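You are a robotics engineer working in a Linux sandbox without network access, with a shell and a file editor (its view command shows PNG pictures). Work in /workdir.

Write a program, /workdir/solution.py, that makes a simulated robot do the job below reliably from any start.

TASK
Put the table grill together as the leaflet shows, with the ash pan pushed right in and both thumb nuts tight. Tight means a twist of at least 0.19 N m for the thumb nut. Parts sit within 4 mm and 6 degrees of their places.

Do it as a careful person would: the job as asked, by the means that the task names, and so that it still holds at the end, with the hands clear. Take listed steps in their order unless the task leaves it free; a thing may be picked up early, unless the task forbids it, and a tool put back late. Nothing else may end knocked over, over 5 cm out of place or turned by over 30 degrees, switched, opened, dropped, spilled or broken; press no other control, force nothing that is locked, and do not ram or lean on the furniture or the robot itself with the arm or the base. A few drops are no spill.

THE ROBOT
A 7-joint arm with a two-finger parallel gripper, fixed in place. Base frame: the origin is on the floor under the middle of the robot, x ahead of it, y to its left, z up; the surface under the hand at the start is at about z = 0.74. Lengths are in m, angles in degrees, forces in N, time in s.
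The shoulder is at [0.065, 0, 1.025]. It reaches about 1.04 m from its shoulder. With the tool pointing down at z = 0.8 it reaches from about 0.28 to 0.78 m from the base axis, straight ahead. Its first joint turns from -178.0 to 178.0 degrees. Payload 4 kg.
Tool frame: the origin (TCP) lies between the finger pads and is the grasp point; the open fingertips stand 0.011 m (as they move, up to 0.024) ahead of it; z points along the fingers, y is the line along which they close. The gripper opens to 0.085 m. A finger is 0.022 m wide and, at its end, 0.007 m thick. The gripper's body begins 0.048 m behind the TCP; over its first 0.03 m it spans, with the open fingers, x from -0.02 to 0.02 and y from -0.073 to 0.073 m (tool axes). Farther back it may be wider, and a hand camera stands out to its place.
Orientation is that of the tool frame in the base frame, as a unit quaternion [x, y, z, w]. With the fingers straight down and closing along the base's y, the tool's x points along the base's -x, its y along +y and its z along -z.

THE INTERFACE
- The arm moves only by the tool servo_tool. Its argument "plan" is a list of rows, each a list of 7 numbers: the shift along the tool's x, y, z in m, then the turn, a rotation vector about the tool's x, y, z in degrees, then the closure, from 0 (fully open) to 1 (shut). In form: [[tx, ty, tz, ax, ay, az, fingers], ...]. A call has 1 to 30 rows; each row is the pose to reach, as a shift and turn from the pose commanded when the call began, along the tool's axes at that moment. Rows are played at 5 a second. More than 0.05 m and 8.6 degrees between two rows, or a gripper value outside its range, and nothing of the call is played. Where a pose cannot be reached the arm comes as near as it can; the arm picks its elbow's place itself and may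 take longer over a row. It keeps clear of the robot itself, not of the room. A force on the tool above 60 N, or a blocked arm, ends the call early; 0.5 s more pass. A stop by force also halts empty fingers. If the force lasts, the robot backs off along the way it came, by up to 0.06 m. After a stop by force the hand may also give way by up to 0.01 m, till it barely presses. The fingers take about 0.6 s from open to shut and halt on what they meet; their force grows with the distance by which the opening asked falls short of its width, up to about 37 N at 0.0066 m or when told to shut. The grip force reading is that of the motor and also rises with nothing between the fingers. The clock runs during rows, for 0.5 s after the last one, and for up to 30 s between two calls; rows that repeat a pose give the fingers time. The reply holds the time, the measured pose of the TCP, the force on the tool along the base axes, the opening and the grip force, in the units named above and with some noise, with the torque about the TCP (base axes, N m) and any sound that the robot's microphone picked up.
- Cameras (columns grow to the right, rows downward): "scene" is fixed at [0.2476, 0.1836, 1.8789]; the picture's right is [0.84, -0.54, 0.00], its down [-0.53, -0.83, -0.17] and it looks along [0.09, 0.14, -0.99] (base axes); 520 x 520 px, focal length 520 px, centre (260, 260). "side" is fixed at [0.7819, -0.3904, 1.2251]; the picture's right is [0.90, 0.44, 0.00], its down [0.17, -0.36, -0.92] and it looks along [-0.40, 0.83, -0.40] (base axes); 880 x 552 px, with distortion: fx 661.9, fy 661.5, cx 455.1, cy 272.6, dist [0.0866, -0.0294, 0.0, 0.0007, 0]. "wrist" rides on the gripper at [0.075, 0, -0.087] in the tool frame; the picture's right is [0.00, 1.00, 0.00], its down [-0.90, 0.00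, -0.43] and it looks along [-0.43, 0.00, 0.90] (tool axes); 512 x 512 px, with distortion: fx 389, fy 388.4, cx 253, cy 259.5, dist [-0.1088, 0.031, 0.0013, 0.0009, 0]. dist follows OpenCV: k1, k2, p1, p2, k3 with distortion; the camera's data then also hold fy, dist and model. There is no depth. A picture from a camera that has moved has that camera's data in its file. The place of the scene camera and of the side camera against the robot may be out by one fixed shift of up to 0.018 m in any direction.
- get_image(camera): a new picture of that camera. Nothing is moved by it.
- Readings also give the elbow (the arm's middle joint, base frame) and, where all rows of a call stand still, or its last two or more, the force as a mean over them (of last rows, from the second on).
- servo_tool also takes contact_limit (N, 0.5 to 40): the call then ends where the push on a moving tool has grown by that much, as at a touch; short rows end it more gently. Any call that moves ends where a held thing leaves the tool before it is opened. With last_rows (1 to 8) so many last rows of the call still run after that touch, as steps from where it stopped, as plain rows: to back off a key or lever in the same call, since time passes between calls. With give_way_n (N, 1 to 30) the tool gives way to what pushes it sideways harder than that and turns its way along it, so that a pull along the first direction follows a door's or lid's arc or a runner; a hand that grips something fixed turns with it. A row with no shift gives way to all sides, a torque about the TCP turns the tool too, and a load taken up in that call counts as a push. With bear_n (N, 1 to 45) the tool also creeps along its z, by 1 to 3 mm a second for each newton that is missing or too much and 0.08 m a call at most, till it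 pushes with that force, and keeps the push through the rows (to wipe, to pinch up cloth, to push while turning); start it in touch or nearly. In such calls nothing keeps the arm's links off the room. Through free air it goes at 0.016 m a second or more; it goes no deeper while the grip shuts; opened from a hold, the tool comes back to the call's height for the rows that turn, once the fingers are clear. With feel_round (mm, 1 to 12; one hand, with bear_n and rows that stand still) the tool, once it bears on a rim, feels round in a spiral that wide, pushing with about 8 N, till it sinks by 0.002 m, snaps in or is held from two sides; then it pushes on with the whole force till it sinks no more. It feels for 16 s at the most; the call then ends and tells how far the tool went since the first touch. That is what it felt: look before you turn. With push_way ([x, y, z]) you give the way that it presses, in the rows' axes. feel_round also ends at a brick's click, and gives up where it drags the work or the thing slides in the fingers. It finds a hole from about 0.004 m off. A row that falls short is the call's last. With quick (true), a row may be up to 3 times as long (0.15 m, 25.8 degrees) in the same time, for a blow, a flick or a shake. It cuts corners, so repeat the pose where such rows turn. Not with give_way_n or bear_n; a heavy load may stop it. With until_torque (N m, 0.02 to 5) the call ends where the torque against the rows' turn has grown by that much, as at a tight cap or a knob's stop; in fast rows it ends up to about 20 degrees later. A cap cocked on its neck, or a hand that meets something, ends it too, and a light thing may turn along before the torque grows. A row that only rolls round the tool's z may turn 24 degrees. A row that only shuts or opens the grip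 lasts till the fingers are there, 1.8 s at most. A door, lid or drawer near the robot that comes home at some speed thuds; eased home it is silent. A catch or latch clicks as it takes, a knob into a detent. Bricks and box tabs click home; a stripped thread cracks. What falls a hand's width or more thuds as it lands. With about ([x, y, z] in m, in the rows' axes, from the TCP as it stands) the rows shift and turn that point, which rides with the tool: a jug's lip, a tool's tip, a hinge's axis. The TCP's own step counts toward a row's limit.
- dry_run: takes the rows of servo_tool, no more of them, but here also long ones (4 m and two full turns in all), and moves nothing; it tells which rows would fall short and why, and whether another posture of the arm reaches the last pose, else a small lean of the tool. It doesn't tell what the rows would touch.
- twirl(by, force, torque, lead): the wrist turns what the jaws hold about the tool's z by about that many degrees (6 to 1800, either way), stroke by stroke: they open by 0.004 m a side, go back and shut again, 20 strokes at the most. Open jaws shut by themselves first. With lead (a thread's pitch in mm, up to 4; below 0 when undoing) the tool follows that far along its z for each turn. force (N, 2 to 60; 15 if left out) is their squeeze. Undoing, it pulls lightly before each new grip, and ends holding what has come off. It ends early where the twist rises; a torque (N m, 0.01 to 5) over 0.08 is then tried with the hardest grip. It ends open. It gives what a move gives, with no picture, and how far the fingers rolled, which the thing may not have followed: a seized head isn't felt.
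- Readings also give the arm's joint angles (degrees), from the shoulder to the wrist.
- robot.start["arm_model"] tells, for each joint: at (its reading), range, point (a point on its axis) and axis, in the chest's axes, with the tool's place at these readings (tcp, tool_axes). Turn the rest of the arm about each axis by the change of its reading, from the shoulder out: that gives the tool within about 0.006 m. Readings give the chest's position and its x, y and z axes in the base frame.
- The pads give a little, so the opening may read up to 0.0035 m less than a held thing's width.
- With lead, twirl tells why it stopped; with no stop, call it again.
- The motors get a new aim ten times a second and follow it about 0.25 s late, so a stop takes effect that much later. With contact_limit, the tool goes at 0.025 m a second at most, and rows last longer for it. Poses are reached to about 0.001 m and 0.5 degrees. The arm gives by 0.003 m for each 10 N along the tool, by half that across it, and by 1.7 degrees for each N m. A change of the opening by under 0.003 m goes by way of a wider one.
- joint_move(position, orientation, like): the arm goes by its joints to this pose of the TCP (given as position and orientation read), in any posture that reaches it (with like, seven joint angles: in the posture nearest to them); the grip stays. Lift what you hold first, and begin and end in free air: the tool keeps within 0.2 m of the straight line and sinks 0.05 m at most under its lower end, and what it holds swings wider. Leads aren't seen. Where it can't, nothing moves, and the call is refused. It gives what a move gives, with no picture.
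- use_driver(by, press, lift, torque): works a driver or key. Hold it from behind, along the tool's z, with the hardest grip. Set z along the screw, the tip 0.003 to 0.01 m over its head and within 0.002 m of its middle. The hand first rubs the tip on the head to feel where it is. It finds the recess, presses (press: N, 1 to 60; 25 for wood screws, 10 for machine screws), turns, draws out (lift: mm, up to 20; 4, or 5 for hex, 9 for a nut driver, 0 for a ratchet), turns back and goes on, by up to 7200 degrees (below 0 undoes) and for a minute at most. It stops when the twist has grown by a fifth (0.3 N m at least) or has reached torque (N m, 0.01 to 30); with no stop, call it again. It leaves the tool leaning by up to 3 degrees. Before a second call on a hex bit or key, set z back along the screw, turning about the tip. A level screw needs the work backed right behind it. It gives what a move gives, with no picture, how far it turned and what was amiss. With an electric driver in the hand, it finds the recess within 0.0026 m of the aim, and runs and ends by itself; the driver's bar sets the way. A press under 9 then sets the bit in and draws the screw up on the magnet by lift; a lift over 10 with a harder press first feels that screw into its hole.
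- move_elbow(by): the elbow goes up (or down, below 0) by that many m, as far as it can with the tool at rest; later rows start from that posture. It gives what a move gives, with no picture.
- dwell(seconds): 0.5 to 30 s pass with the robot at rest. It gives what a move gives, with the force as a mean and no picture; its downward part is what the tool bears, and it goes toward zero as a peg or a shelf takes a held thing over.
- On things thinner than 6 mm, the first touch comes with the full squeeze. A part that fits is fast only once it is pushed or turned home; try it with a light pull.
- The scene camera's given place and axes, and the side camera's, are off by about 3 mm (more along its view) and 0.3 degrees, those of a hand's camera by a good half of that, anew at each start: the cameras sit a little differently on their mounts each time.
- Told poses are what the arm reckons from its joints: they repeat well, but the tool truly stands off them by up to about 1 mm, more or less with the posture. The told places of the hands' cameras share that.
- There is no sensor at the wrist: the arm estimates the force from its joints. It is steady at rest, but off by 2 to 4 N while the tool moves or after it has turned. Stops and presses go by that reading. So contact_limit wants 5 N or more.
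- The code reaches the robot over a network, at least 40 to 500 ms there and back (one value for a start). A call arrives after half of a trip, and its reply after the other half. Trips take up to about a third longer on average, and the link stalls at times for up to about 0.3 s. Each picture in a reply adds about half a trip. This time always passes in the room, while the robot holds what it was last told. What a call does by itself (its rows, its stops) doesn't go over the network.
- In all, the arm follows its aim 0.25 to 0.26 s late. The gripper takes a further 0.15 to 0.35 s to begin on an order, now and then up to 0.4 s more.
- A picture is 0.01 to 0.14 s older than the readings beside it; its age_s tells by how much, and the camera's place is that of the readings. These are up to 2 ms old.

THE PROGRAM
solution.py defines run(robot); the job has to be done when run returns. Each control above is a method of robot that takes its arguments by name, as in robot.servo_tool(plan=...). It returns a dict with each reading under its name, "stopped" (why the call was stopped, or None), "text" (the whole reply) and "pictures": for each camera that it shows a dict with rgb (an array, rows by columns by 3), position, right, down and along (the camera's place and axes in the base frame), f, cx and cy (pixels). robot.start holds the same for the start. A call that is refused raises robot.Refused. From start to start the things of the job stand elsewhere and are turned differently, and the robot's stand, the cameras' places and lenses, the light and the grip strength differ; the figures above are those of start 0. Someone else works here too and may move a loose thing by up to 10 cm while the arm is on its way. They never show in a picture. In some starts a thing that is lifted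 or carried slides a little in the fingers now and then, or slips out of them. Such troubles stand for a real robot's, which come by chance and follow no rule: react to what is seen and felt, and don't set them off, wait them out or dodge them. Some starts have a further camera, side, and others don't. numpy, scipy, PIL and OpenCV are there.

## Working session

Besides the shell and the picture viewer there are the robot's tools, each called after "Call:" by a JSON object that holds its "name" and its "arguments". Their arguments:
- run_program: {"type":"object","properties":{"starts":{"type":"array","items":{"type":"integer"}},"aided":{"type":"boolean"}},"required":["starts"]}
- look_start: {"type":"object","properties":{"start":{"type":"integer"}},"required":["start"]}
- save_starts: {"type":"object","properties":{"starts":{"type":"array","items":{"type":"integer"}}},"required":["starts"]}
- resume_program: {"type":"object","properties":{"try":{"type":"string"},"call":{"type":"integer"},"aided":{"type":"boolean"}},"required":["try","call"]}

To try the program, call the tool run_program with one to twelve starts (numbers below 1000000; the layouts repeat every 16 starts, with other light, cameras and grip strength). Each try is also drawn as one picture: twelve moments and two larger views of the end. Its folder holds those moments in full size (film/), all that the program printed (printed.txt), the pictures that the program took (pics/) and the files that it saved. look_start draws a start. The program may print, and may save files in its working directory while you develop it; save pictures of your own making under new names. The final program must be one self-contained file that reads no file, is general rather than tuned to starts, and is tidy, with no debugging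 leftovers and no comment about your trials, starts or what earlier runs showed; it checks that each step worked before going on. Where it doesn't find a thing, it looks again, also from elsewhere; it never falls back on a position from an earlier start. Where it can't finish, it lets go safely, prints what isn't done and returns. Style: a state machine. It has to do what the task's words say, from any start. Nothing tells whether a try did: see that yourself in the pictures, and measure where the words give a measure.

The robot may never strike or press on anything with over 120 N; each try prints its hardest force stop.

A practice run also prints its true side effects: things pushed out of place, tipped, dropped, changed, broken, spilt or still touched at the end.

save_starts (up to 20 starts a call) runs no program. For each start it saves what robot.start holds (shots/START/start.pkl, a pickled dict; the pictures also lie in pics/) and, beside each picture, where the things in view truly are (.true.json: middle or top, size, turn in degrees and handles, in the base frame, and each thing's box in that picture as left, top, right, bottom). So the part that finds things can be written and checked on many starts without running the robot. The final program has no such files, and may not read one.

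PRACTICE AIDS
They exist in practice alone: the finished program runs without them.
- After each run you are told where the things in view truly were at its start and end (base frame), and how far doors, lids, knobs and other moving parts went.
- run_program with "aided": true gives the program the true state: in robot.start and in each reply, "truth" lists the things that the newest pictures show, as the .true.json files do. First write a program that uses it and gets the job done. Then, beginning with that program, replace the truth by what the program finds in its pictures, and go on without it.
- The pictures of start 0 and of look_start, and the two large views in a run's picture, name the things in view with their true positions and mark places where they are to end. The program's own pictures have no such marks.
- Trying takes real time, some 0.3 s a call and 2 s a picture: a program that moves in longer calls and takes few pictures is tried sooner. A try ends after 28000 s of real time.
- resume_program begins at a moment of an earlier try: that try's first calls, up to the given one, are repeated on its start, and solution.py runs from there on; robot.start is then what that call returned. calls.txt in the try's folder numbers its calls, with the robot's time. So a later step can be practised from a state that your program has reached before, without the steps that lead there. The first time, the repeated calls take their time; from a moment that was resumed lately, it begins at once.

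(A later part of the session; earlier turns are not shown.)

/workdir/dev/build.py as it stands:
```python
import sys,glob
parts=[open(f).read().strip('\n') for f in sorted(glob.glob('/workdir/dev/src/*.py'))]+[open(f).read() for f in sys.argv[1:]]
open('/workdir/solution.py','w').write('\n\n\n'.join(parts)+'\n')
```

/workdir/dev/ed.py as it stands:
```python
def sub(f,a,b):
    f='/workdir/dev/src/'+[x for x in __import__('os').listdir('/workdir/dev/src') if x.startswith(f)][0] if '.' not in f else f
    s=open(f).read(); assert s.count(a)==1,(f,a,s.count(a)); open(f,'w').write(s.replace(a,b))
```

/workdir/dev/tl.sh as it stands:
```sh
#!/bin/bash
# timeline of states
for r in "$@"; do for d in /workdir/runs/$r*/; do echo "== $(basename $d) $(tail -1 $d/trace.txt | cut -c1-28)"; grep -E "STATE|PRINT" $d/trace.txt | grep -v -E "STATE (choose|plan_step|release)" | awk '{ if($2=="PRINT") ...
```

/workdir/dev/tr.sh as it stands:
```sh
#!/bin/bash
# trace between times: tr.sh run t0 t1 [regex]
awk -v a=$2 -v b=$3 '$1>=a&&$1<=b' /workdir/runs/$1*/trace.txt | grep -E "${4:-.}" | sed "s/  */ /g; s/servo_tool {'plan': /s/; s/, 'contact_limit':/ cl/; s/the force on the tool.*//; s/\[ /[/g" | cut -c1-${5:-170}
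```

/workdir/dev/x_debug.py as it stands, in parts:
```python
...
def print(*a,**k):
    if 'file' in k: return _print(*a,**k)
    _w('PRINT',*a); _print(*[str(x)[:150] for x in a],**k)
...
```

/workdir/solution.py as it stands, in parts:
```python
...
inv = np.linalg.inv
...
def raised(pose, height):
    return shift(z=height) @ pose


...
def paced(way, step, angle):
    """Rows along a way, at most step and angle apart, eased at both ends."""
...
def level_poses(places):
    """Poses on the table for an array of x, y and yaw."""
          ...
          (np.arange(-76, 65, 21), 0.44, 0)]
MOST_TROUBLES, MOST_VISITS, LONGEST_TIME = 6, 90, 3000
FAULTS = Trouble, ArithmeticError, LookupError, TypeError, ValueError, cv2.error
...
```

Call:
{"name": "run_program", "arguments": {"starts": [88,89], "aided": true}}

```text
start 88: the program ran to its end; ended at 1681 s after 632 calls; force stops 0; side effects: grill grate was dropped, not set down; grill handle0 was dropped, not set down; grill drawer was dropped, not set down; grill brick0 was dropped, not set down; picture: runs/023_start88/film.png
truly, at the start (base frame, m): grill fire box middle [0.493, 0.441, 0.801], turned 132.0 degrees; ash pan middle [0.479, 0.194, 0.754], turned -49.0 degrees; coal grate middle [0.118, 0.461, 0.753], turned 107.0 degrees; cooking grid middle [0.273, 0.649, 0.754], turned -58.0 degrees; wind shield middle [0.728, 0.175, 0.787], turned -4.0 degrees; fire brick middle [0.118, 0.639, 0.763], turned -140.0 degrees; grill handle middle [0.384, 0.307, 0.752], turned 21.0 degrees; fire brick middle [0.517, 0.0, 0.763], turned -46.0 degrees; grill handle middle [0.431, 0.037, 0.752], turned 139.0 degrees; thumb nut middle [0.218, 0.342, 0.748], turned -3.0 degrees; thumb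 nut middle [0.276, 0.285, 0.748], turned 36.0 degrees
truly, at the end (base frame, m): grill fire box middle [0.429, 0.241, 0.801], turned -10.0 degrees; ash pan middle [0.426, 0.218, 0.776], turned -10.0 degrees; coal grate middle [0.427, 0.238, 0.803], turned 170.0 degrees; cooking grid middle [0.273, 0.649, 0.754], turned -58.0 degrees; wind shield middle [0.728, 0.175, 0.787], turned -4.0 degrees; fire brick middle [0.342, 0.254, 0.813], turned 169.0 degrees; grill handle middle [0.284, 0.266, 0.864], turned 160.0 degrees; fire brick middle [0.513, 0.223, 0.813], turned -10.0 degrees; grill handle middle [0.571, 0.21, 0.857], turned -9.0 degrees; thumb nut middle [0.558, 0.212, 0.857], turned 103.0 degrees; thumb nut middle [0.296, 0.387, 0.748], turned 86.0 degrees
line_up: dropped ash pan
line_up: dropped fire brick
line_up: dropped coal grate
line_up: dropped handle
line_up: dropped thumb nut
line_up: dropped thumb nut
inspect: the handle is not in its seat
seek: the handle is not in sight
seek: the handle is not in sight
make_room: the handle is out of reach
seek: the handle is not in sight
Not done: handle, thumb nut, wind shield, cooking grid

start 89: the program ran to its end; ended at 1331 s after 436 calls; force stops 0; side effects: none; picture: runs/023_start89/film.png
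truly, at the start (base frame, m): grill fire box middle [0.488, 0.428, 0.801], turned -40.0 degrees; ash pan middle [0.688, 0.132, 0.754], turned 140.0 degrees; coal grate middle [0.024, 0.594, 0.753], turned -57.0 degrees; cooking grid middle [0.259, 0.639, 0.754], turned 162.0 degrees; wind shield middle [0.727, 0.247, 0.787], turned -45.0 degrees; fire brick middle [0.252, 0.342, 0.763], turned 134.0 degrees; grill handle middle [0.403, 0.295, 0.752], turned -51.0 degrees; fire brick middle [0.741, 0.384, 0.763], turned -89.0 degrees; grill handle middle [0.538, 0.096, 0.752], turned 142.0 degrees; thumb nut middle [0.23, 0.475, 0.748], turned 163.0 degrees; thumb nut middle [0.506, 0.208, 0.748], turned -101.0 degrees
truly, at the end (base frame, m): grill fire box middle [0.488, 0.366, 0.801], turned -20.0 degrees; ash pan middle [0.48, 0.345, 0.776], turned -20.0 degrees; coal grate middle [0.486, 0.362, 0.803], turned -20.0 degrees; cooking grid middle [0.487, 0.362, 0.85], turned 160.0 degrees; wind shield middle [0.502, 0.406, 0.862], turned -21.0 degrees; fire brick middle [0.567, 0.33, 0.813], turned 160.0 degrees; grill handle middle [0.622, 0.311, 0.857], turned -19.0 degrees; fire brick middle [0.405, 0.393, 0.813], turned -21.0 degrees; grill handle middle [0.35, 0.412, 0.857], turned 160.0 degrees; thumb nut middle [0.61, 0.316, 0.857], turned 179.0 degrees; thumb nut middle [0.363, 0.408, 0.857], turned 34.0 degrees; table grill leaflet middle [0.464, 0.759, 0.873], turned -40.0 degrees
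fetch: the fingers did not close on the part
line_up: dropped coal grate
line_up: dropped thumb nut
line_up: dropped cooking grid
The grill is put together.
```

```bash
cd /workdir/dev; python3 build.py; for s in 88 89; do ./tl.sh 023_start$s | sed -e 's/[0-9]*:\(line_up\|lower_in\|inspect\|arrange\|review\|start_nut\|slide_in\|recover\) //g' | cut -c1-330 | grep -v "^$" | tail -9; done; awk 'length>120{print FILENAME": "FNR}' src/*.py
```

```text
  !!1518.9  seek: the handle is not in sight
1531:seek 
  !!1572.9  seek: the handle is not in sight
1588:seek 1602:plan_righting 1602:make_room 
  !!1602.2  make_room: the handle is out of reach
1620:seek 
  !!1662.7  seek: the handle is not in sight
1662:give_up 
  !!1662.7  Not done: handle, thumb nut, wind shield, cooking grid
  !!401.4  line_up: dropped coal grate
404:seek 419:fetch [handle] 467:fetch 506:fetch [nut] 559:fetch 
  !!590.1  DROP thumb nut 11 [0.55 0.25 0.94]
  !!590.1  line_up: dropped thumb nut
593:seek [handle] [nut] 644:fetch 680:tighten [handle] [nut] 892:fetch 911:set_aside [handle] [nut] 936:fetch 969:tighten [shield] 1173:fetch [grid] 1211:fetch 1222:fetch 1227:fetch 
  !!1251.2  DROP cooking grid 10 [0.3 0.57 0.98]
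  !!1251.2  line_up: dropped cooking grid
1254:seek 1269:fetch [shield] 1328:finish 
  !!1331.3  The grill is put together.
src/c_vision2.py: 132
src/f_plan.py: 201
src/f_plan.py: 241
src/g_job.py: 310
```

```bash
cd /workdir/dev; grep -h "END real" /workdir/runs/023_*/trace.txt | cut -c1-60; awk 'length>120{print FILENAME": "$0}' src/*.py; ./tl.sh 023_start88 | grep -B1 -A1 "not in its seat" | cut -c1-500; T=$(grep -m1 "not in its seat" /workdir/runs/023_start88/trace.txt | awk '{print int($1)}'); ./tr.sh 023_start88 $((T-150)) $T "STATE|view|stopped" 130 | tail -32
```

```text
1680.7 END real 2918 cpu 453
1331.3 END real 2310 cpu 194
src/c_vision2.py:     for chosen, tint in ((ring, (-0.3, -0.4)), (dark, (0.4, 0)), (warm, (-0.2, 0.4)), ((heights > 0) & ~warm, (0, -0.3))):
src/f_plan.py:         """A move to a free spot, as (thing, its grip, the first of the wanted choices of grips that the spot allows)."""
src/f_plan.py:         places = np.array(list(itertools.product(*(np.arange(a, b, 0.025) for a, b in zip(low, high)), range(0, 360, 20))))
src/g_job.py:         tools = paced(list(raised(box.pose @ inv(level_poses(way[0])) @ level_poses(way) @ grip.pose, 0.003)), 0.025, 12)
1308:recover 1311:seek 1323:review [handle] 1356:inspect [nut] 1356:make_room 1356:slide_box [box] 1395:review [handle] 1401:inspect 
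  !!1411.2  inspect: the handle is not in its seat
1411:recover 1414:seek 1461:seek 
1272.8 STATE release thumb nut place 0 grip (0, 26)
1275.8 STATE inspect thumb nut place 0 grip (0, 26)
1277.1 view 111 TRUE thumb nut [0.56, 0.393, 0.857] 104.0 0 [0.849, 0.865] mine [559.2 394.2 857.1]
1277.1 STATE choose thumb nut place 0 grip (0, 26)
1277.1 STATE review thumb nut place 0 grip (0, 26)
1283.3 STATE inspect handle place 1 grip (0, 70)
1284.1 view 112 TRUE grill handle [0.285, 0.441, 0.861] 170.0 11 [0.841, 0.881] mine [284.3 446.4 856.6]
1284.1 STATE choose handle place 1 grip (0, 70)
1284.1 STATE plan_step handle place 1 grip (0, 70)
1284.1 STATE fetch thumb nut place 1 grip (0, 70)
1290.4 view 113 TRUE thumb nut [0.276, 0.285, 0.748] 36.0 0 [0.74, 0.756] mine [275.8 285.8 748.4]
1303.4 view 114 TRUE thumb nut [0.276, 0.285, 0.785] 36.0 0 [0.777, 0.793] mine [276.6 285.8 785.8]
1308.7 STATE recover thumb nut place 1 grip (0, 26)
1311.8 STATE seek thumb nut place 1 grip (0, 26)
1315.6 view 115 TRUE thumb nut [0.296, 0.387, 0.748] 86.0 0 [0.74, 0.756] mine [294.6 385.7 748. ]
1319.5 view 116 TRUE thumb nut [0.296, 0.387, 0.748] 86.0 0 [0.74, 0.756] mine [294.6 385.7 748. ]
1323.5 view 117 TRUE thumb nut [0.296, 0.387, 0.748] 86.0 0 [0.74, 0.756] mine [294.6 385.7 748. ]
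1323.5 STATE choose thumb nut place 1 grip (0, 26)
1323.5 STATE review thumb nut place 1 grip (0, 26)
1356.2 STATE inspect handle place 1 grip (0, 70)
1356.9 view 118 TRUE grill handle [0.285, 0.441, 0.861] 170.0 11 [0.841, 0.881] mine [283.9 447.5 856.8]
1356.9 STATE choose handle place 1 grip (0, 70)
1356.9 STATE plan_step handle place 1 grip (0, 70)
1356.9 STATE make_room thumb nut place 1 grip (0, 70)
1356.9 STATE slide_box thumb nut place 1 grip (0, 5)
1363.3 view 119 TRUE grill fire box [0.43, 0.42, 0.801] -10.0 0 [0.74, 0.863] mine [428.7 419.8 800.6]
1395.4 view 120 TRUE grill fire box [0.429, 0.241, 0.801] -10.0 0 [0.74, 0.863] mine [428. 240.3 801. ]
1395.4 STATE choose fire box place 1 grip (0, 5)
1395.4 STATE review fire box place 1 grip (0, 5)
1401.7 STATE inspect handle place 1 grip (0, 70)
1402.5 view 121 TRUE grill handle [0.284, 0.266, 0.864] 160.0 16 [0.839, 0.889] mine [278.5 270. 857. ]
1406.9 view 122 TRUE grill handle [0.284, 0.266, 0.864] 160.0 16 [0.839, 0.889] mine [278.5 270. 857. ]
```

```bash
cd /workdir/dev; cat > /tmp/e.py <<'E'
from ed import *
sub('c_vision2','''    for chosen, tint in ((ring, (-0.3, -0.4)), (dark, (0.4, 0)), (warm, (-0.2, 0.4)), ((heights > 0) & ~warm, (0, -0.3))):''',
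'''    for chosen, tint in ((ring, (-0.3, -0.4)), (dark, (0.4, 0)), (warm, (-0.2, 0.4)),
                         ((heights > 0) & ~warm, (0, -0.3))):''')
sub('f_','''"""A move to a free spot, as (thing, its grip, the first of the wanted choices of grips that the spot allows)."""''',
'''"""A move to a free spot, as (thing, its grip, the first wanted choice of grips that the spot allows)."""''')
sub('f_','''        places = np.array(list(itertools.product(*(np.arange(a, b, 0.025) for a, b in zip(low, high)), range(0, 360, 20))))
''','''        spans = [np.arange(a, b, 0.025) for a, b in zip(low, high)]
        places = np.array(list(itertools.product(*spans, range(0, 360, 20))))
''')
sub('g_','''        tools = paced(list(raised(box.pose @ inv(level_poses(way[0])) @ level_poses(way) @ grip.pose, 0.003)), 0.025, 12)
''','''        course = box.pose @ inv(level_poses(way[0])) @ level_poses(way)
        tools = paced(list(raised(course @ grip.pose, 0.003)), 0.025, 12)
''')
sub('g_','6, 90, 3000','6, 90, 1900')
E
PYTHONPATH=. python3 /tmp/e.py; python3 build.py; cp -r src src_024; cd /workdir; python3 -c "import solution; print('imports ok', solution.LONGEST_TIME)"; awk 'length>120' solution.py | wc -l; grep -n -i -E "open\(|pickle|truth|debug|DROP|Exp\b" solution.py | head; cd dev; V=1 timeout 40 python3 t9.py 17:0 18:0 | cut -c1-100
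```

```text
imports ok 1900
0
374:        best = (peaks * np.exp(-(self.offsets / self.offsets[-1]) ** 2)).argmax(1).clip(1, peaks.shape[1] - 2)
393:    bell = np.exp(-0.5 * (offsets / blur) ** 2)
401:    return steps[(scores * np.exp(-0.12 * (steps ** 2).sum(1))).argmax()] * 2 * unsure
1223:    origins, turned = places[..., :1] + 1j * places[..., 1:2], np.exp(-1j * np.radians(places[..., 2:]))
1564:        drop = (TABLE - overview["position"][2]) / overview["along"][2]
1565:        self.middle = bearing(np.add(overview["position"], drop * np.array(overview["along"])))
17 0 ok 4s  [rate0 l0 28cm] BOX[ -12  -12 -120] g2   r r r n n     i [grid0 l24 12cm] g
18 0 ok 5s  [ndle0 l0 14cm] BOX[  -3  -12 -100] g2   r [rick0 l24 12cm] r r n n     i [grid0 l36 14c
```

Call:
{"name": "run_program", "arguments": {"starts": [102,104,105,106,107,108,109,110,112,119]}}

```text
start 102: the program ran to its end; ended at 1033 s after 353 calls; force stops 0; side effects: none; picture: runs/024_start102/film.png
truly, at the start (base frame, m): grill fire box middle [0.553, 0.115, 0.801], turned -77.0 degrees; ash pan middle [0.572, -0.167, 0.754], turned -96.0 degrees; coal grate middle [0.491, 0.399, 0.753], turned -96.0 degrees; cooking grid middle [0.63, 0.512, 0.754], turned 90.0 degrees; wind shield middle [0.775, -0.038, 0.787], turned 70.0 degrees; fire brick middle [0.485, 0.556, 0.763], turned -70.0 degrees; grill handle middle [0.369, 0.496, 0.752], turned -101.0 degrees; fire brick middle [0.394, -0.229, 0.763], turned -54.0 degrees; grill handle middle [0.372, 0.055, 0.752], turned 47.0 degrees; thumb nut middle [0.394, 0.148, 0.748], turned -96.0 degrees; thumb nut middle [0.349, -0.063, 0.748], turned 82.0 degrees
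truly, at the end (base frame, m): grill fire box middle [0.582, 0.112, 0.801], turned -118.0 degrees; ash pan middle [0.562, 0.123, 0.776], turned -118.0 degrees; coal grate middle [0.578, 0.115, 0.803], turned -118.0 degrees; cooking grid middle [0.578, 0.115, 0.85], turned 62.0 degrees; wind shield middle [0.619, 0.092, 0.862], turned -118.0 degrees; fire brick middle [0.619, 0.191, 0.813], turned -119.0 degrees; grill handle middle [0.51, -0.014, 0.857], turned -118.0 degrees; fire brick middle [0.538, 0.036, 0.813], turned -118.0 degrees; grill handle middle [0.645, 0.243, 0.857], turned 63.0 degrees; thumb nut middle [0.516, -0.002, 0.857], turned -99.0 degrees; thumb nut middle [0.64, 0.231, 0.857], turned 150.0 degrees; table grill leaflet middle [0.857, 0.389, 0.873], turned -90.0 degrees
The grill is put together.

start 104: the program ran to its end; ended at 1100 s after 350 calls; force stops 0; side effects: none; picture: runs/024_start104/film.png
truly, at the start (base frame, m): grill fire box middle [0.493, 0.441, 0.801], turned 132.0 degrees; ash pan middle [0.479, 0.194, 0.754], turned -49.0 degrees; coal grate middle [0.118, 0.461, 0.753], turned 107.0 degrees; cooking grid middle [0.273, 0.649, 0.754], turned -58.0 degrees; wind shield middle [0.728, 0.175, 0.787], turned -4.0 degrees; fire brick middle [0.118, 0.639, 0.763], turned -140.0 degrees; grill handle middle [0.384, 0.307, 0.752], turned 21.0 degrees; fire brick middle [0.517, 0.0, 0.763], turned -46.0 degrees; grill handle middle [0.431, 0.037, 0.752], turned 139.0 degrees; thumb nut middle [0.217, 0.343, 0.748], turned -3.0 degrees; thumb nut middle [0.276, 0.285, 0.748], turned 36.0 degrees
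truly, at the end (base frame, m): grill fire box middle [0.426, 0.42, 0.801], turned -10.0 degrees; ash pan middle [0.421, 0.398, 0.776], turned -10.0 degrees; coal grate middle [0.425, 0.416, 0.803], turned 170.0 degrees; cooking grid middle [0.427, 0.416, 0.85], turned -10.0 degrees; wind shield middle [0.434, 0.461, 0.862], turned -10.0 degrees; fire brick middle [0.339, 0.429, 0.813], turned 170.0 degrees; grill handle middle [0.569, 0.391, 0.857], turned -9.0 degrees; fire brick middle [0.511, 0.4, 0.813], turned -10.0 degrees; grill handle middle [0.282, 0.44, 0.857], turned 170.0 degrees; thumb nut middle [0.295, 0.438, 0.857], turned 21.0 degrees; thumb nut middle [0.555, 0.393, 0.857], turned 62.0 degrees; table grill leaflet middle [0.529, 0.703, 0.873], turned -44.0 degrees
fetch: the fingers did not close on the part
The grill is put together.

start 105: the program ran to its end; ended at 1131 s after 319 calls; force stops 0; side effects: none; picture: runs/024_start105/film.png
truly, at the start (base frame, m): grill fire box middle [0.488, 0.428, 0.801], turned -40.0 degrees; ash pan middle [0.688, 0.132, 0.754], turned 140.0 degrees; coal grate middle [0.024, 0.594, 0.753], turned -57.0 degrees; cooking grid middle [0.259, 0.639, 0.754], turned 162.0 degrees; wind shield middle [0.727, 0.247, 0.787], turned -45.0 degrees; fire brick middle [0.252, 0.342, 0.763], turned 134.0 degrees; grill handle middle [0.403, 0.295, 0.752], turned -51.0 degrees; fire brick middle [0.741, 0.384, 0.763], turned -89.0 degrees; grill handle middle [0.538, 0.096, 0.752], turned 142.0 degrees; thumb nut middle [0.23, 0.475, 0.748], turned 163.0 degrees; thumb nut middle [0.506, 0.208, 0.748], turned -101.0 degrees
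truly, at the end (base frame, m): grill fire box middle [0.485, 0.426, 0.801], turned -30.0 degrees; ash pan middle [0.475, 0.406, 0.776], turned -30.0 degrees; coal grate middle [0.484, 0.423, 0.803], turned -30.0 degrees; cooking grid middle [0.484, 0.421, 0.85], turned 151.0 degrees; wind shield middle [0.506, 0.462, 0.862], turned -30.0 degrees; fire brick middle [0.559, 0.38, 0.813], turned 151.0 degrees; grill handle middle [0.357, 0.493, 0.857], turned 151.0 degrees; fire brick middle [0.407, 0.465, 0.813], turned -30.0 degrees; grill handle middle [0.609, 0.35, 0.857], turned -29.0 degrees; thumb nut middle [0.368, 0.487, 0.857], turned -158.0 degrees; thumb nut middle [0.598, 0.357, 0.857], turned -51.0 degrees; table grill leaflet middle [0.464, 0.759, 0.873], turned -40.0 degrees
The grill is put together.

start 106: the program ran to its end; ended at 1101 s after 367 calls; force stops 0; side effects: none; picture: runs/024_start106/film.png
truly, at the start (base frame, m): grill fire box middle [0.586, 0.41, 0.801], turned 35.0 degrees; ash pan middle [0.63, 0.133, 0.754], turned -36.0 degrees; coal grate middle [0.234, 0.521, 0.753], turned -66.0 degrees; cooking grid middle [0.366, 0.629, 0.754], turned -30.0 degrees; wind shield middle [0.845, 0.298, 0.787], turned -123.0 degrees; fire brick middle [0.36, 0.408, 0.763], turned 138.0 degrees; grill handle middle [0.074, 0.635, 0.752], turned 66.0 degrees; fire brick middle [0.743, -0.025, 0.763], turned 141.0 degrees; grill handle middle [0.385, 0.266, 0.752], turned 45.0 degrees; thumb nut middle [0.299, 0.332, 0.748], turned -127.0 degrees; thumb nut middle [0.428, 0.146, 0.748], turned 70.0 degrees
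truly, at the end (base frame, m): grill fire box middle [0.56, 0.319, 0.801], turned -25.0 degrees; ash pan middle [0.551, 0.298, 0.776], turned -25.0 degrees; coal grate middle [0.559, 0.315, 0.803], turned -25.0 degrees; cooking grid middle [0.558, 0.315, 0.85], turned -25.0 degrees; wind shield middle [0.578, 0.356, 0.862], turned -25.0 degrees; fire brick middle [0.48, 0.353, 0.813], turned -25.0 degrees; grill handle middle [0.69, 0.254, 0.857], turned -25.0 degrees; fire brick middle [0.637, 0.278, 0.813], turned 155.0 degrees; grill handle middle [0.427, 0.376, 0.857], turned 155.0 degrees; thumb nut middle [0.678, 0.259, 0.857], turned -117.0 degrees; thumb nut middle [0.439, 0.371, 0.857], turned 118.0 degrees
set_aside: the arm was stopped: stopped in row 9: the held thing left the tool; the commanded pose is now the measured one
The grill is put together.

start 107: the program ran to its end; ended at 1237 s after 384 calls; force stops 0; side effects: none; picture: runs/024_start107/film.png
truly, at the start (base frame, m): grill fire box middle [0.406, 0.499, 0.801], turned 123.0 degrees; ash pan middle [0.545, 0.246, 0.754], turned -53.0 degrees; coal grate middle [0.12, 0.644, 0.753], turned -45.0 degrees; cooking grid middle [0.129, 0.821, 0.754], turned 134.0 degrees; wind shield middle [0.753, 0.431, 0.787], turned -41.0 degrees; fire brick middle [0.004, 0.582, 0.763], turned 175.0 degrees; grill handle middle [0.112, 0.392, 0.752], turned -23.0 degrees; fire brick middle [0.717, 0.154, 0.763], turned -153.0 degrees; grill handle middle [0.351, 0.279, 0.752], turned 160.0 degrees; thumb nut middle [0.184, 0.444, 0.748], turned -52.0 degrees; thumb nut middle [0.277, 0.431, 0.748], turned -73.0 degrees
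truly, at the end (base frame, m): grill fire box middle [0.468, 0.416, 0.801], turned -7.0 degrees; ash pan middle [0.464, 0.393, 0.776], turned -7.0 degrees; coal grate middle [0.468, 0.412, 0.803], turned -7.0 degrees; cooking grid middle [0.469, 0.411, 0.85], turned 173.0 degrees; wind shield middle [0.472, 0.458, 0.862], turned -7.0 degrees; fire brick middle [0.554, 0.4, 0.813], turned 173.0 degrees; grill handle middle [0.324, 0.428, 0.857], turned 173.0 degrees; fire brick middle [0.382, 0.423, 0.813], turned -7.0 degrees; grill handle middle [0.612, 0.395, 0.857], turned -6.0 degrees; thumb nut middle [0.599, 0.395, 0.857], turned -50.0 degrees; thumb nut middle [0.337, 0.427, 0.857], turned -133.0 degrees; table grill leaflet middle [0.448, 0.776, 0.873], turned -44.0 degrees
The grill is put together.

start 108: the program ran to its end; ended at 1019 s after 298 calls; force stops 0; side effects: none; picture: runs/024_start108/film.png
truly, at the start (base frame, m): grill fire box middle [0.606, 0.147, 0.801], turned -93.0 degrees; ash pan middle [0.619, -0.153, 0.754], turned -70.0 degrees; coal grate middle [0.516, 0.506, 0.753], turned 19.0 degrees; cooking grid middle [0.702, 0.503, 0.754], turned -101.0 degrees; wind shield middle [0.845, -0.05, 0.787], turned 128.0 degrees; fire brick middle [0.432, 0.363, 0.763], turned -88.0 degrees; grill handle middle [0.414, 0.641, 0.752], turned -93.0 degrees; fire brick middle [0.425, -0.284, 0.763], turned 32.0 degrees; grill handle middle [0.433, -0.148, 0.752], turned -11.0 degrees; thumb nut middle [0.471, 0.236, 0.748], turned 30.0 degrees; thumb nut middle [0.435, 0.142, 0.748], turned 61.0 degrees
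truly, at the end (base frame, m): grill fire box middle [0.604, 0.144, 0.801], turned -105.0 degrees; ash pan middle [0.582, 0.15, 0.776], turned -105.0 degrees; coal grate middle [0.602, 0.146, 0.803], turned -105.0 degrees; cooking grid middle [0.6, 0.144, 0.85], turned 75.0 degrees; wind shield middle [0.644, 0.133, 0.862], turned -105.0 degrees; fire brick middle [0.621, 0.23, 0.813], turned -105.0 degrees; grill handle middle [0.562, 0.006, 0.857], turned -105.0 degrees; fire brick middle [0.576, 0.062, 0.813], turned 75.0 degrees; grill handle middle [0.638, 0.286, 0.857], turned 75.0 degrees; thumb nut middle [0.565, 0.018, 0.857], turned 47.0 degrees; thumb nut middle [0.634, 0.273, 0.857], turned 84.0 degrees; table grill leaflet middle [0.899, 0.325, 0.873], turned -87.0 degrees
The grill is put together.

start 109: the program ran to its end; ended at 1116 s after 330 calls; force stops 0; side effects: none; picture: runs/024_start109/film.png
truly, at the start (base frame, m): grill fire box middle [0.366, 0.539, 0.801], turned -60.0 degrees; ash pan middle [0.562, 0.33, 0.754], turned -33.0 degrees; coal grate middle [0.109, 0.706, 0.753], turned -45.0 degrees; cooking grid middle [0.232, 0.822, 0.754], turned -40.0 degrees; wind shield middle [0.591, 0.06, 0.787], turned 174.0 degrees; fire brick middle [-0.052, 0.757, 0.763], turned -7.0 degrees; grill handle middle [0.029, 0.596, 0.752], turned 109.0 degrees; fire brick middle [0.203, 0.396, 0.763], turned 67.0 degrees; grill handle middle [0.469, 0.196, 0.752], turned -158.0 degrees; thumb nut middle [0.081, 0.482, 0.748], turned -110.0 degrees; thumb nut middle [0.281, 0.41, 0.748], turned -179.0 degrees
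truly, at the end (base frame, m): grill fire box middle [0.363, 0.51, 0.801], turned 0.0 degrees; ash pan middle [0.364, 0.487, 0.776], turned 0.0 degrees; coal grate middle [0.363, 0.505, 0.803], turned 0.0 degrees; cooking grid middle [0.362, 0.505, 0.85], turned 0.0 degrees; wind shield middle [0.363, 0.552, 0.862], turned 0.0 degrees; fire brick middle [0.276, 0.506, 0.813], turned 0.0 degrees; grill handle middle [0.218, 0.505, 0.857], turned -180.0 degrees; fire brick middle [0.451, 0.505, 0.813], turned 1.0 degrees; grill handle middle [0.508, 0.505, 0.857], turned 0.0 degrees; thumb nut middle [0.495, 0.505, 0.857], turned -98.0 degrees; thumb nut middle [0.231, 0.505, 0.857], turned 71.0 degrees; table grill leaflet middle [0.4, 0.905, 0.873], turned -45.0 degrees
The grill is put together.

start 110: the program ran to its end; ended at 992 s after 274 calls; force stops 0; side effects: none; picture: runs/024_start110/film.png
truly, at the start (base frame, m): grill fire box middle [0.359, 0.35, 0.801], turned 49.0 degrees; ash pan middle [0.547, 0.175, 0.754], turned -48.0 degrees; coal grate middle [0.081, 0.495, 0.753], turned -67.0 degrees; cooking grid middle [0.322, 0.633, 0.754], turned 125.0 degrees; wind shield middle [0.696, 0.402, 0.787], turned -163.0 degrees; fire brick middle [0.214, 0.509, 0.763], turned -131.0 degrees; grill handle middle [0.052, 0.709, 0.752], turned -33.0 degrees; fire brick middle [0.734, 0.182, 0.763], turned 165.0 degrees; grill handle middle [0.478, 0.028, 0.752], turned -66.0 degrees; thumb nut middle [0.2, 0.438, 0.748], turned 86.0 degrees; thumb nut middle [0.369, 0.189, 0.748], turned 109.0 degrees
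truly, at the end (base frame, m): grill fire box middle [0.359, 0.35, 0.801], turned 49.0 degrees; ash pan middle [0.375, 0.335, 0.776], turned 49.0 degrees; coal grate middle [0.362, 0.348, 0.803], turned 49.0 degrees; cooking grid middle [0.363, 0.347, 0.85], turned -131.0 degrees; wind shield middle [0.327, 0.377, 0.862], turned 49.0 degrees; fire brick middle [0.417, 0.414, 0.813], turned -131.0 degrees; grill handle middle [0.268, 0.237, 0.857], turned -130.0 degrees; fire brick middle [0.304, 0.281, 0.813], turned -131.0 degrees; grill handle middle [0.456, 0.457, 0.857], turned 50.0 degrees; thumb nut middle [0.448, 0.447, 0.857], turned 99.0 degrees; thumb nut middle [0.276, 0.247, 0.857], turned 127.0 degrees; table grill leaflet middle [0.458, 0.769, 0.873], turned -45.0 degrees
The grill is put together.

start 112: the program ran to its end; ended at 1259 s after 420 calls; force stops 0; side effects: none; picture: runs/024_start112/film.png
truly, at the start (base frame, m): grill fire box middle [0.439, 0.482, 0.801], turned -57.0 degrees; ash pan middle [0.621, 0.26, 0.754], turned 125.0 degrees; coal grate middle [0.156, 0.596, 0.753], turned -46.0 degrees; cooking grid middle [0.21, 0.745, 0.754], turned -36.0 degrees; wind shield middle [0.738, 0.431, 0.787], turned 121.0 degrees; fire brick middle [0.015, 0.653, 0.763], turned 148.0 degrees; grill handle middle [0.085, 0.501, 0.752], turned 117.0 degrees; fire brick middle [0.42, 0.148, 0.763], turned -72.0 degrees; grill handle middle [0.526, 0.104, 0.752], turned -79.0 degrees; thumb nut middle [0.318, 0.319, 0.748], turned -144.0 degrees; thumb nut middle [0.442, 0.25, 0.748], turned -138.0 degrees
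truly, at the end (base frame, m): grill fire box middle [0.439, 0.482, 0.801], turned -57.0 degrees; ash pan middle [0.419, 0.47, 0.776], turned -57.0 degrees; coal grate middle [0.436, 0.48, 0.803], turned -57.0 degrees; cooking grid middle [0.436, 0.478, 0.85], turned -57.0 degrees; wind shield middle [0.474, 0.504, 0.862], turned -57.0 degrees; fire brick middle [0.388, 0.553, 0.813], turned 123.0 degrees; grill handle middle [0.356, 0.601, 0.857], turned 123.0 degrees; fire brick middle [0.483, 0.406, 0.813], turned -57.0 degrees; grill handle middle [0.514, 0.358, 0.857], turned -57.0 degrees; thumb nut middle [0.507, 0.369, 0.857], turned 143.0 degrees; thumb nut middle [0.363, 0.59, 0.857], turned -47.0 degrees; table grill leaflet middle [0.439, 0.834, 0.873], turned -39.0 degrees
fetch: the ash pan is not in the fingers
fetch: the arm was stopped: stopped in row 6: the held thing left the tool; the commanded pose is now the measured one
line_up: the arm was stopped: stopped in row 8: the held thing left the tool; the commanded pose is now the measured one
line_up: the arm was stopped: stopped in row 8: the held thing left the tool; the commanded pose is now the measured one
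The grill is put together.

start 119: the program ran to its end; ended at 1430 s after 497 calls; force stops 0; side effects: none; picture: runs/024_start119/film.png
truly, at the start (base frame, m): grill fire box middle [0.446, 0.437, 0.801], turned 47.0 degrees; ash pan middle [0.627, 0.288, 0.754], turned 40.0 degrees; coal grate middle [0.156, 0.619, 0.753], turned -64.0 degrees; cooking grid middle [0.253, 0.784, 0.754], turned -30.0 degrees; wind shield middle [0.788, 0.409, 0.787], turned -51.0 degrees; fire brick middle [0.02, 0.703, 0.763], turned -174.0 degrees; grill handle middle [0.252, 0.432, 0.752], turned 46.0 degrees; fire brick middle [0.754, 0.18, 0.763], turned -160.0 degrees; grill handle middle [0.566, 0.148, 0.752], turned -36.0 degrees; thumb nut middle [0.377, 0.518, 0.748], turned -112.0 degrees; thumb nut middle [0.445, 0.284, 0.748], turned -81.0 degrees
truly, at the end (base frame, m): grill fire box middle [0.388, 0.377, 0.801], turned 28.0 degrees; ash pan middle [0.399, 0.357, 0.776], turned 28.0 degrees; coal grate middle [0.39, 0.373, 0.803], turned 27.0 degrees; cooking grid middle [0.39, 0.373, 0.85], turned 28.0 degrees; wind shield middle [0.368, 0.414, 0.862], turned 28.0 degrees; fire brick middle [0.466, 0.413, 0.813], turned -152.0 degrees; grill handle middle [0.261, 0.305, 0.857], turned -152.0 degrees; fire brick middle [0.312, 0.333, 0.813], turned -152.0 degrees; grill handle middle [0.518, 0.441, 0.857], turned 28.0 degrees; thumb nut middle [0.507, 0.434, 0.857], turned -105.0 degrees; thumb nut middle [0.273, 0.311, 0.857], turned 74.0 degrees
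survey: the arm was stopped: stopped in row 2: the arm was blocked (arm near the robot's body); the commanded pose is now the measured one
fetch: the fire brick is not in the fingers
fetch: the fingers did not close on the part
The grill is put together.
```

```bash
cd /workdir; ls -la solution.py; python3 -m py_compile solution.py && echo compiles; ls runs | grep '^024'; for d in runs/024_start*; do echo "== $d"; tail -n 8 $d/printed.txt; done; ls runs/024_start112
```

```text
-rw-r--r-- 1 agent agent 109962 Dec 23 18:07 solution.py
compiles
024_start102
024_start104
024_start105
024_start106
024_start107
024_start108
024_start109
024_start110
024_start112
024_start119
== runs/024_start102
The grill is put together.
== runs/024_start104
fetch: the fingers did not close on the part
The grill is put together.
== runs/024_start105
The grill is put together.
== runs/024_start106
set_aside: the arm was stopped: stopped in row 9: the held thing left the tool; the commanded pose is now the measured one
The grill is put together.
== runs/024_start107
The grill is put together.
== runs/024_start108
The grill is put together.
== runs/024_start109
The grill is put together.
== runs/024_start110
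The grill is put together.
== runs/024_start112
fetch: the ash pan is not in the fingers
fetch: the arm was stopped: stopped in row 6: the held thing left the tool; the commanded pose is now the measured one
line_up: the arm was stopped: stopped in row 8: the held thing left the tool; the commanded pose is now the measured one
line_up: the arm was stopped: stopped in row 8: the held thing left the tool; the commanded pose is now the measured one
The grill is put together.
== runs/024_start119
survey: the arm was stopped: stopped in row 2: the arm was blocked (arm near the robot's body); the commanded pose is now the measured one
fetch: the fire brick is not in the fingers
fetch: the fingers did not close on the part
The grill is put together.
calls.txt
film
film.png
pics
printed.txt
solution.py
```

View /workdir/runs/024_start112/film.png

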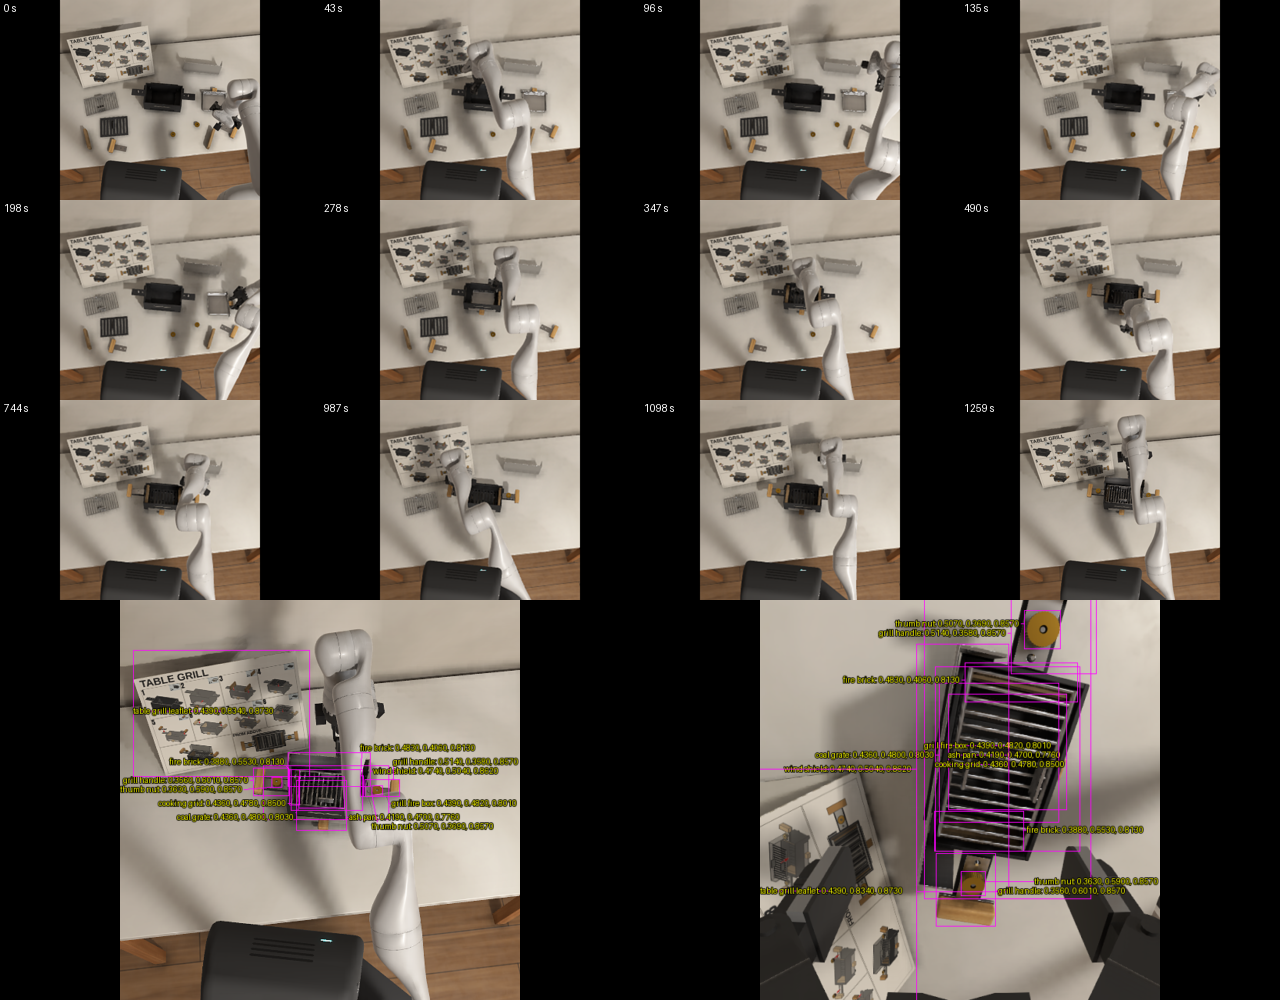

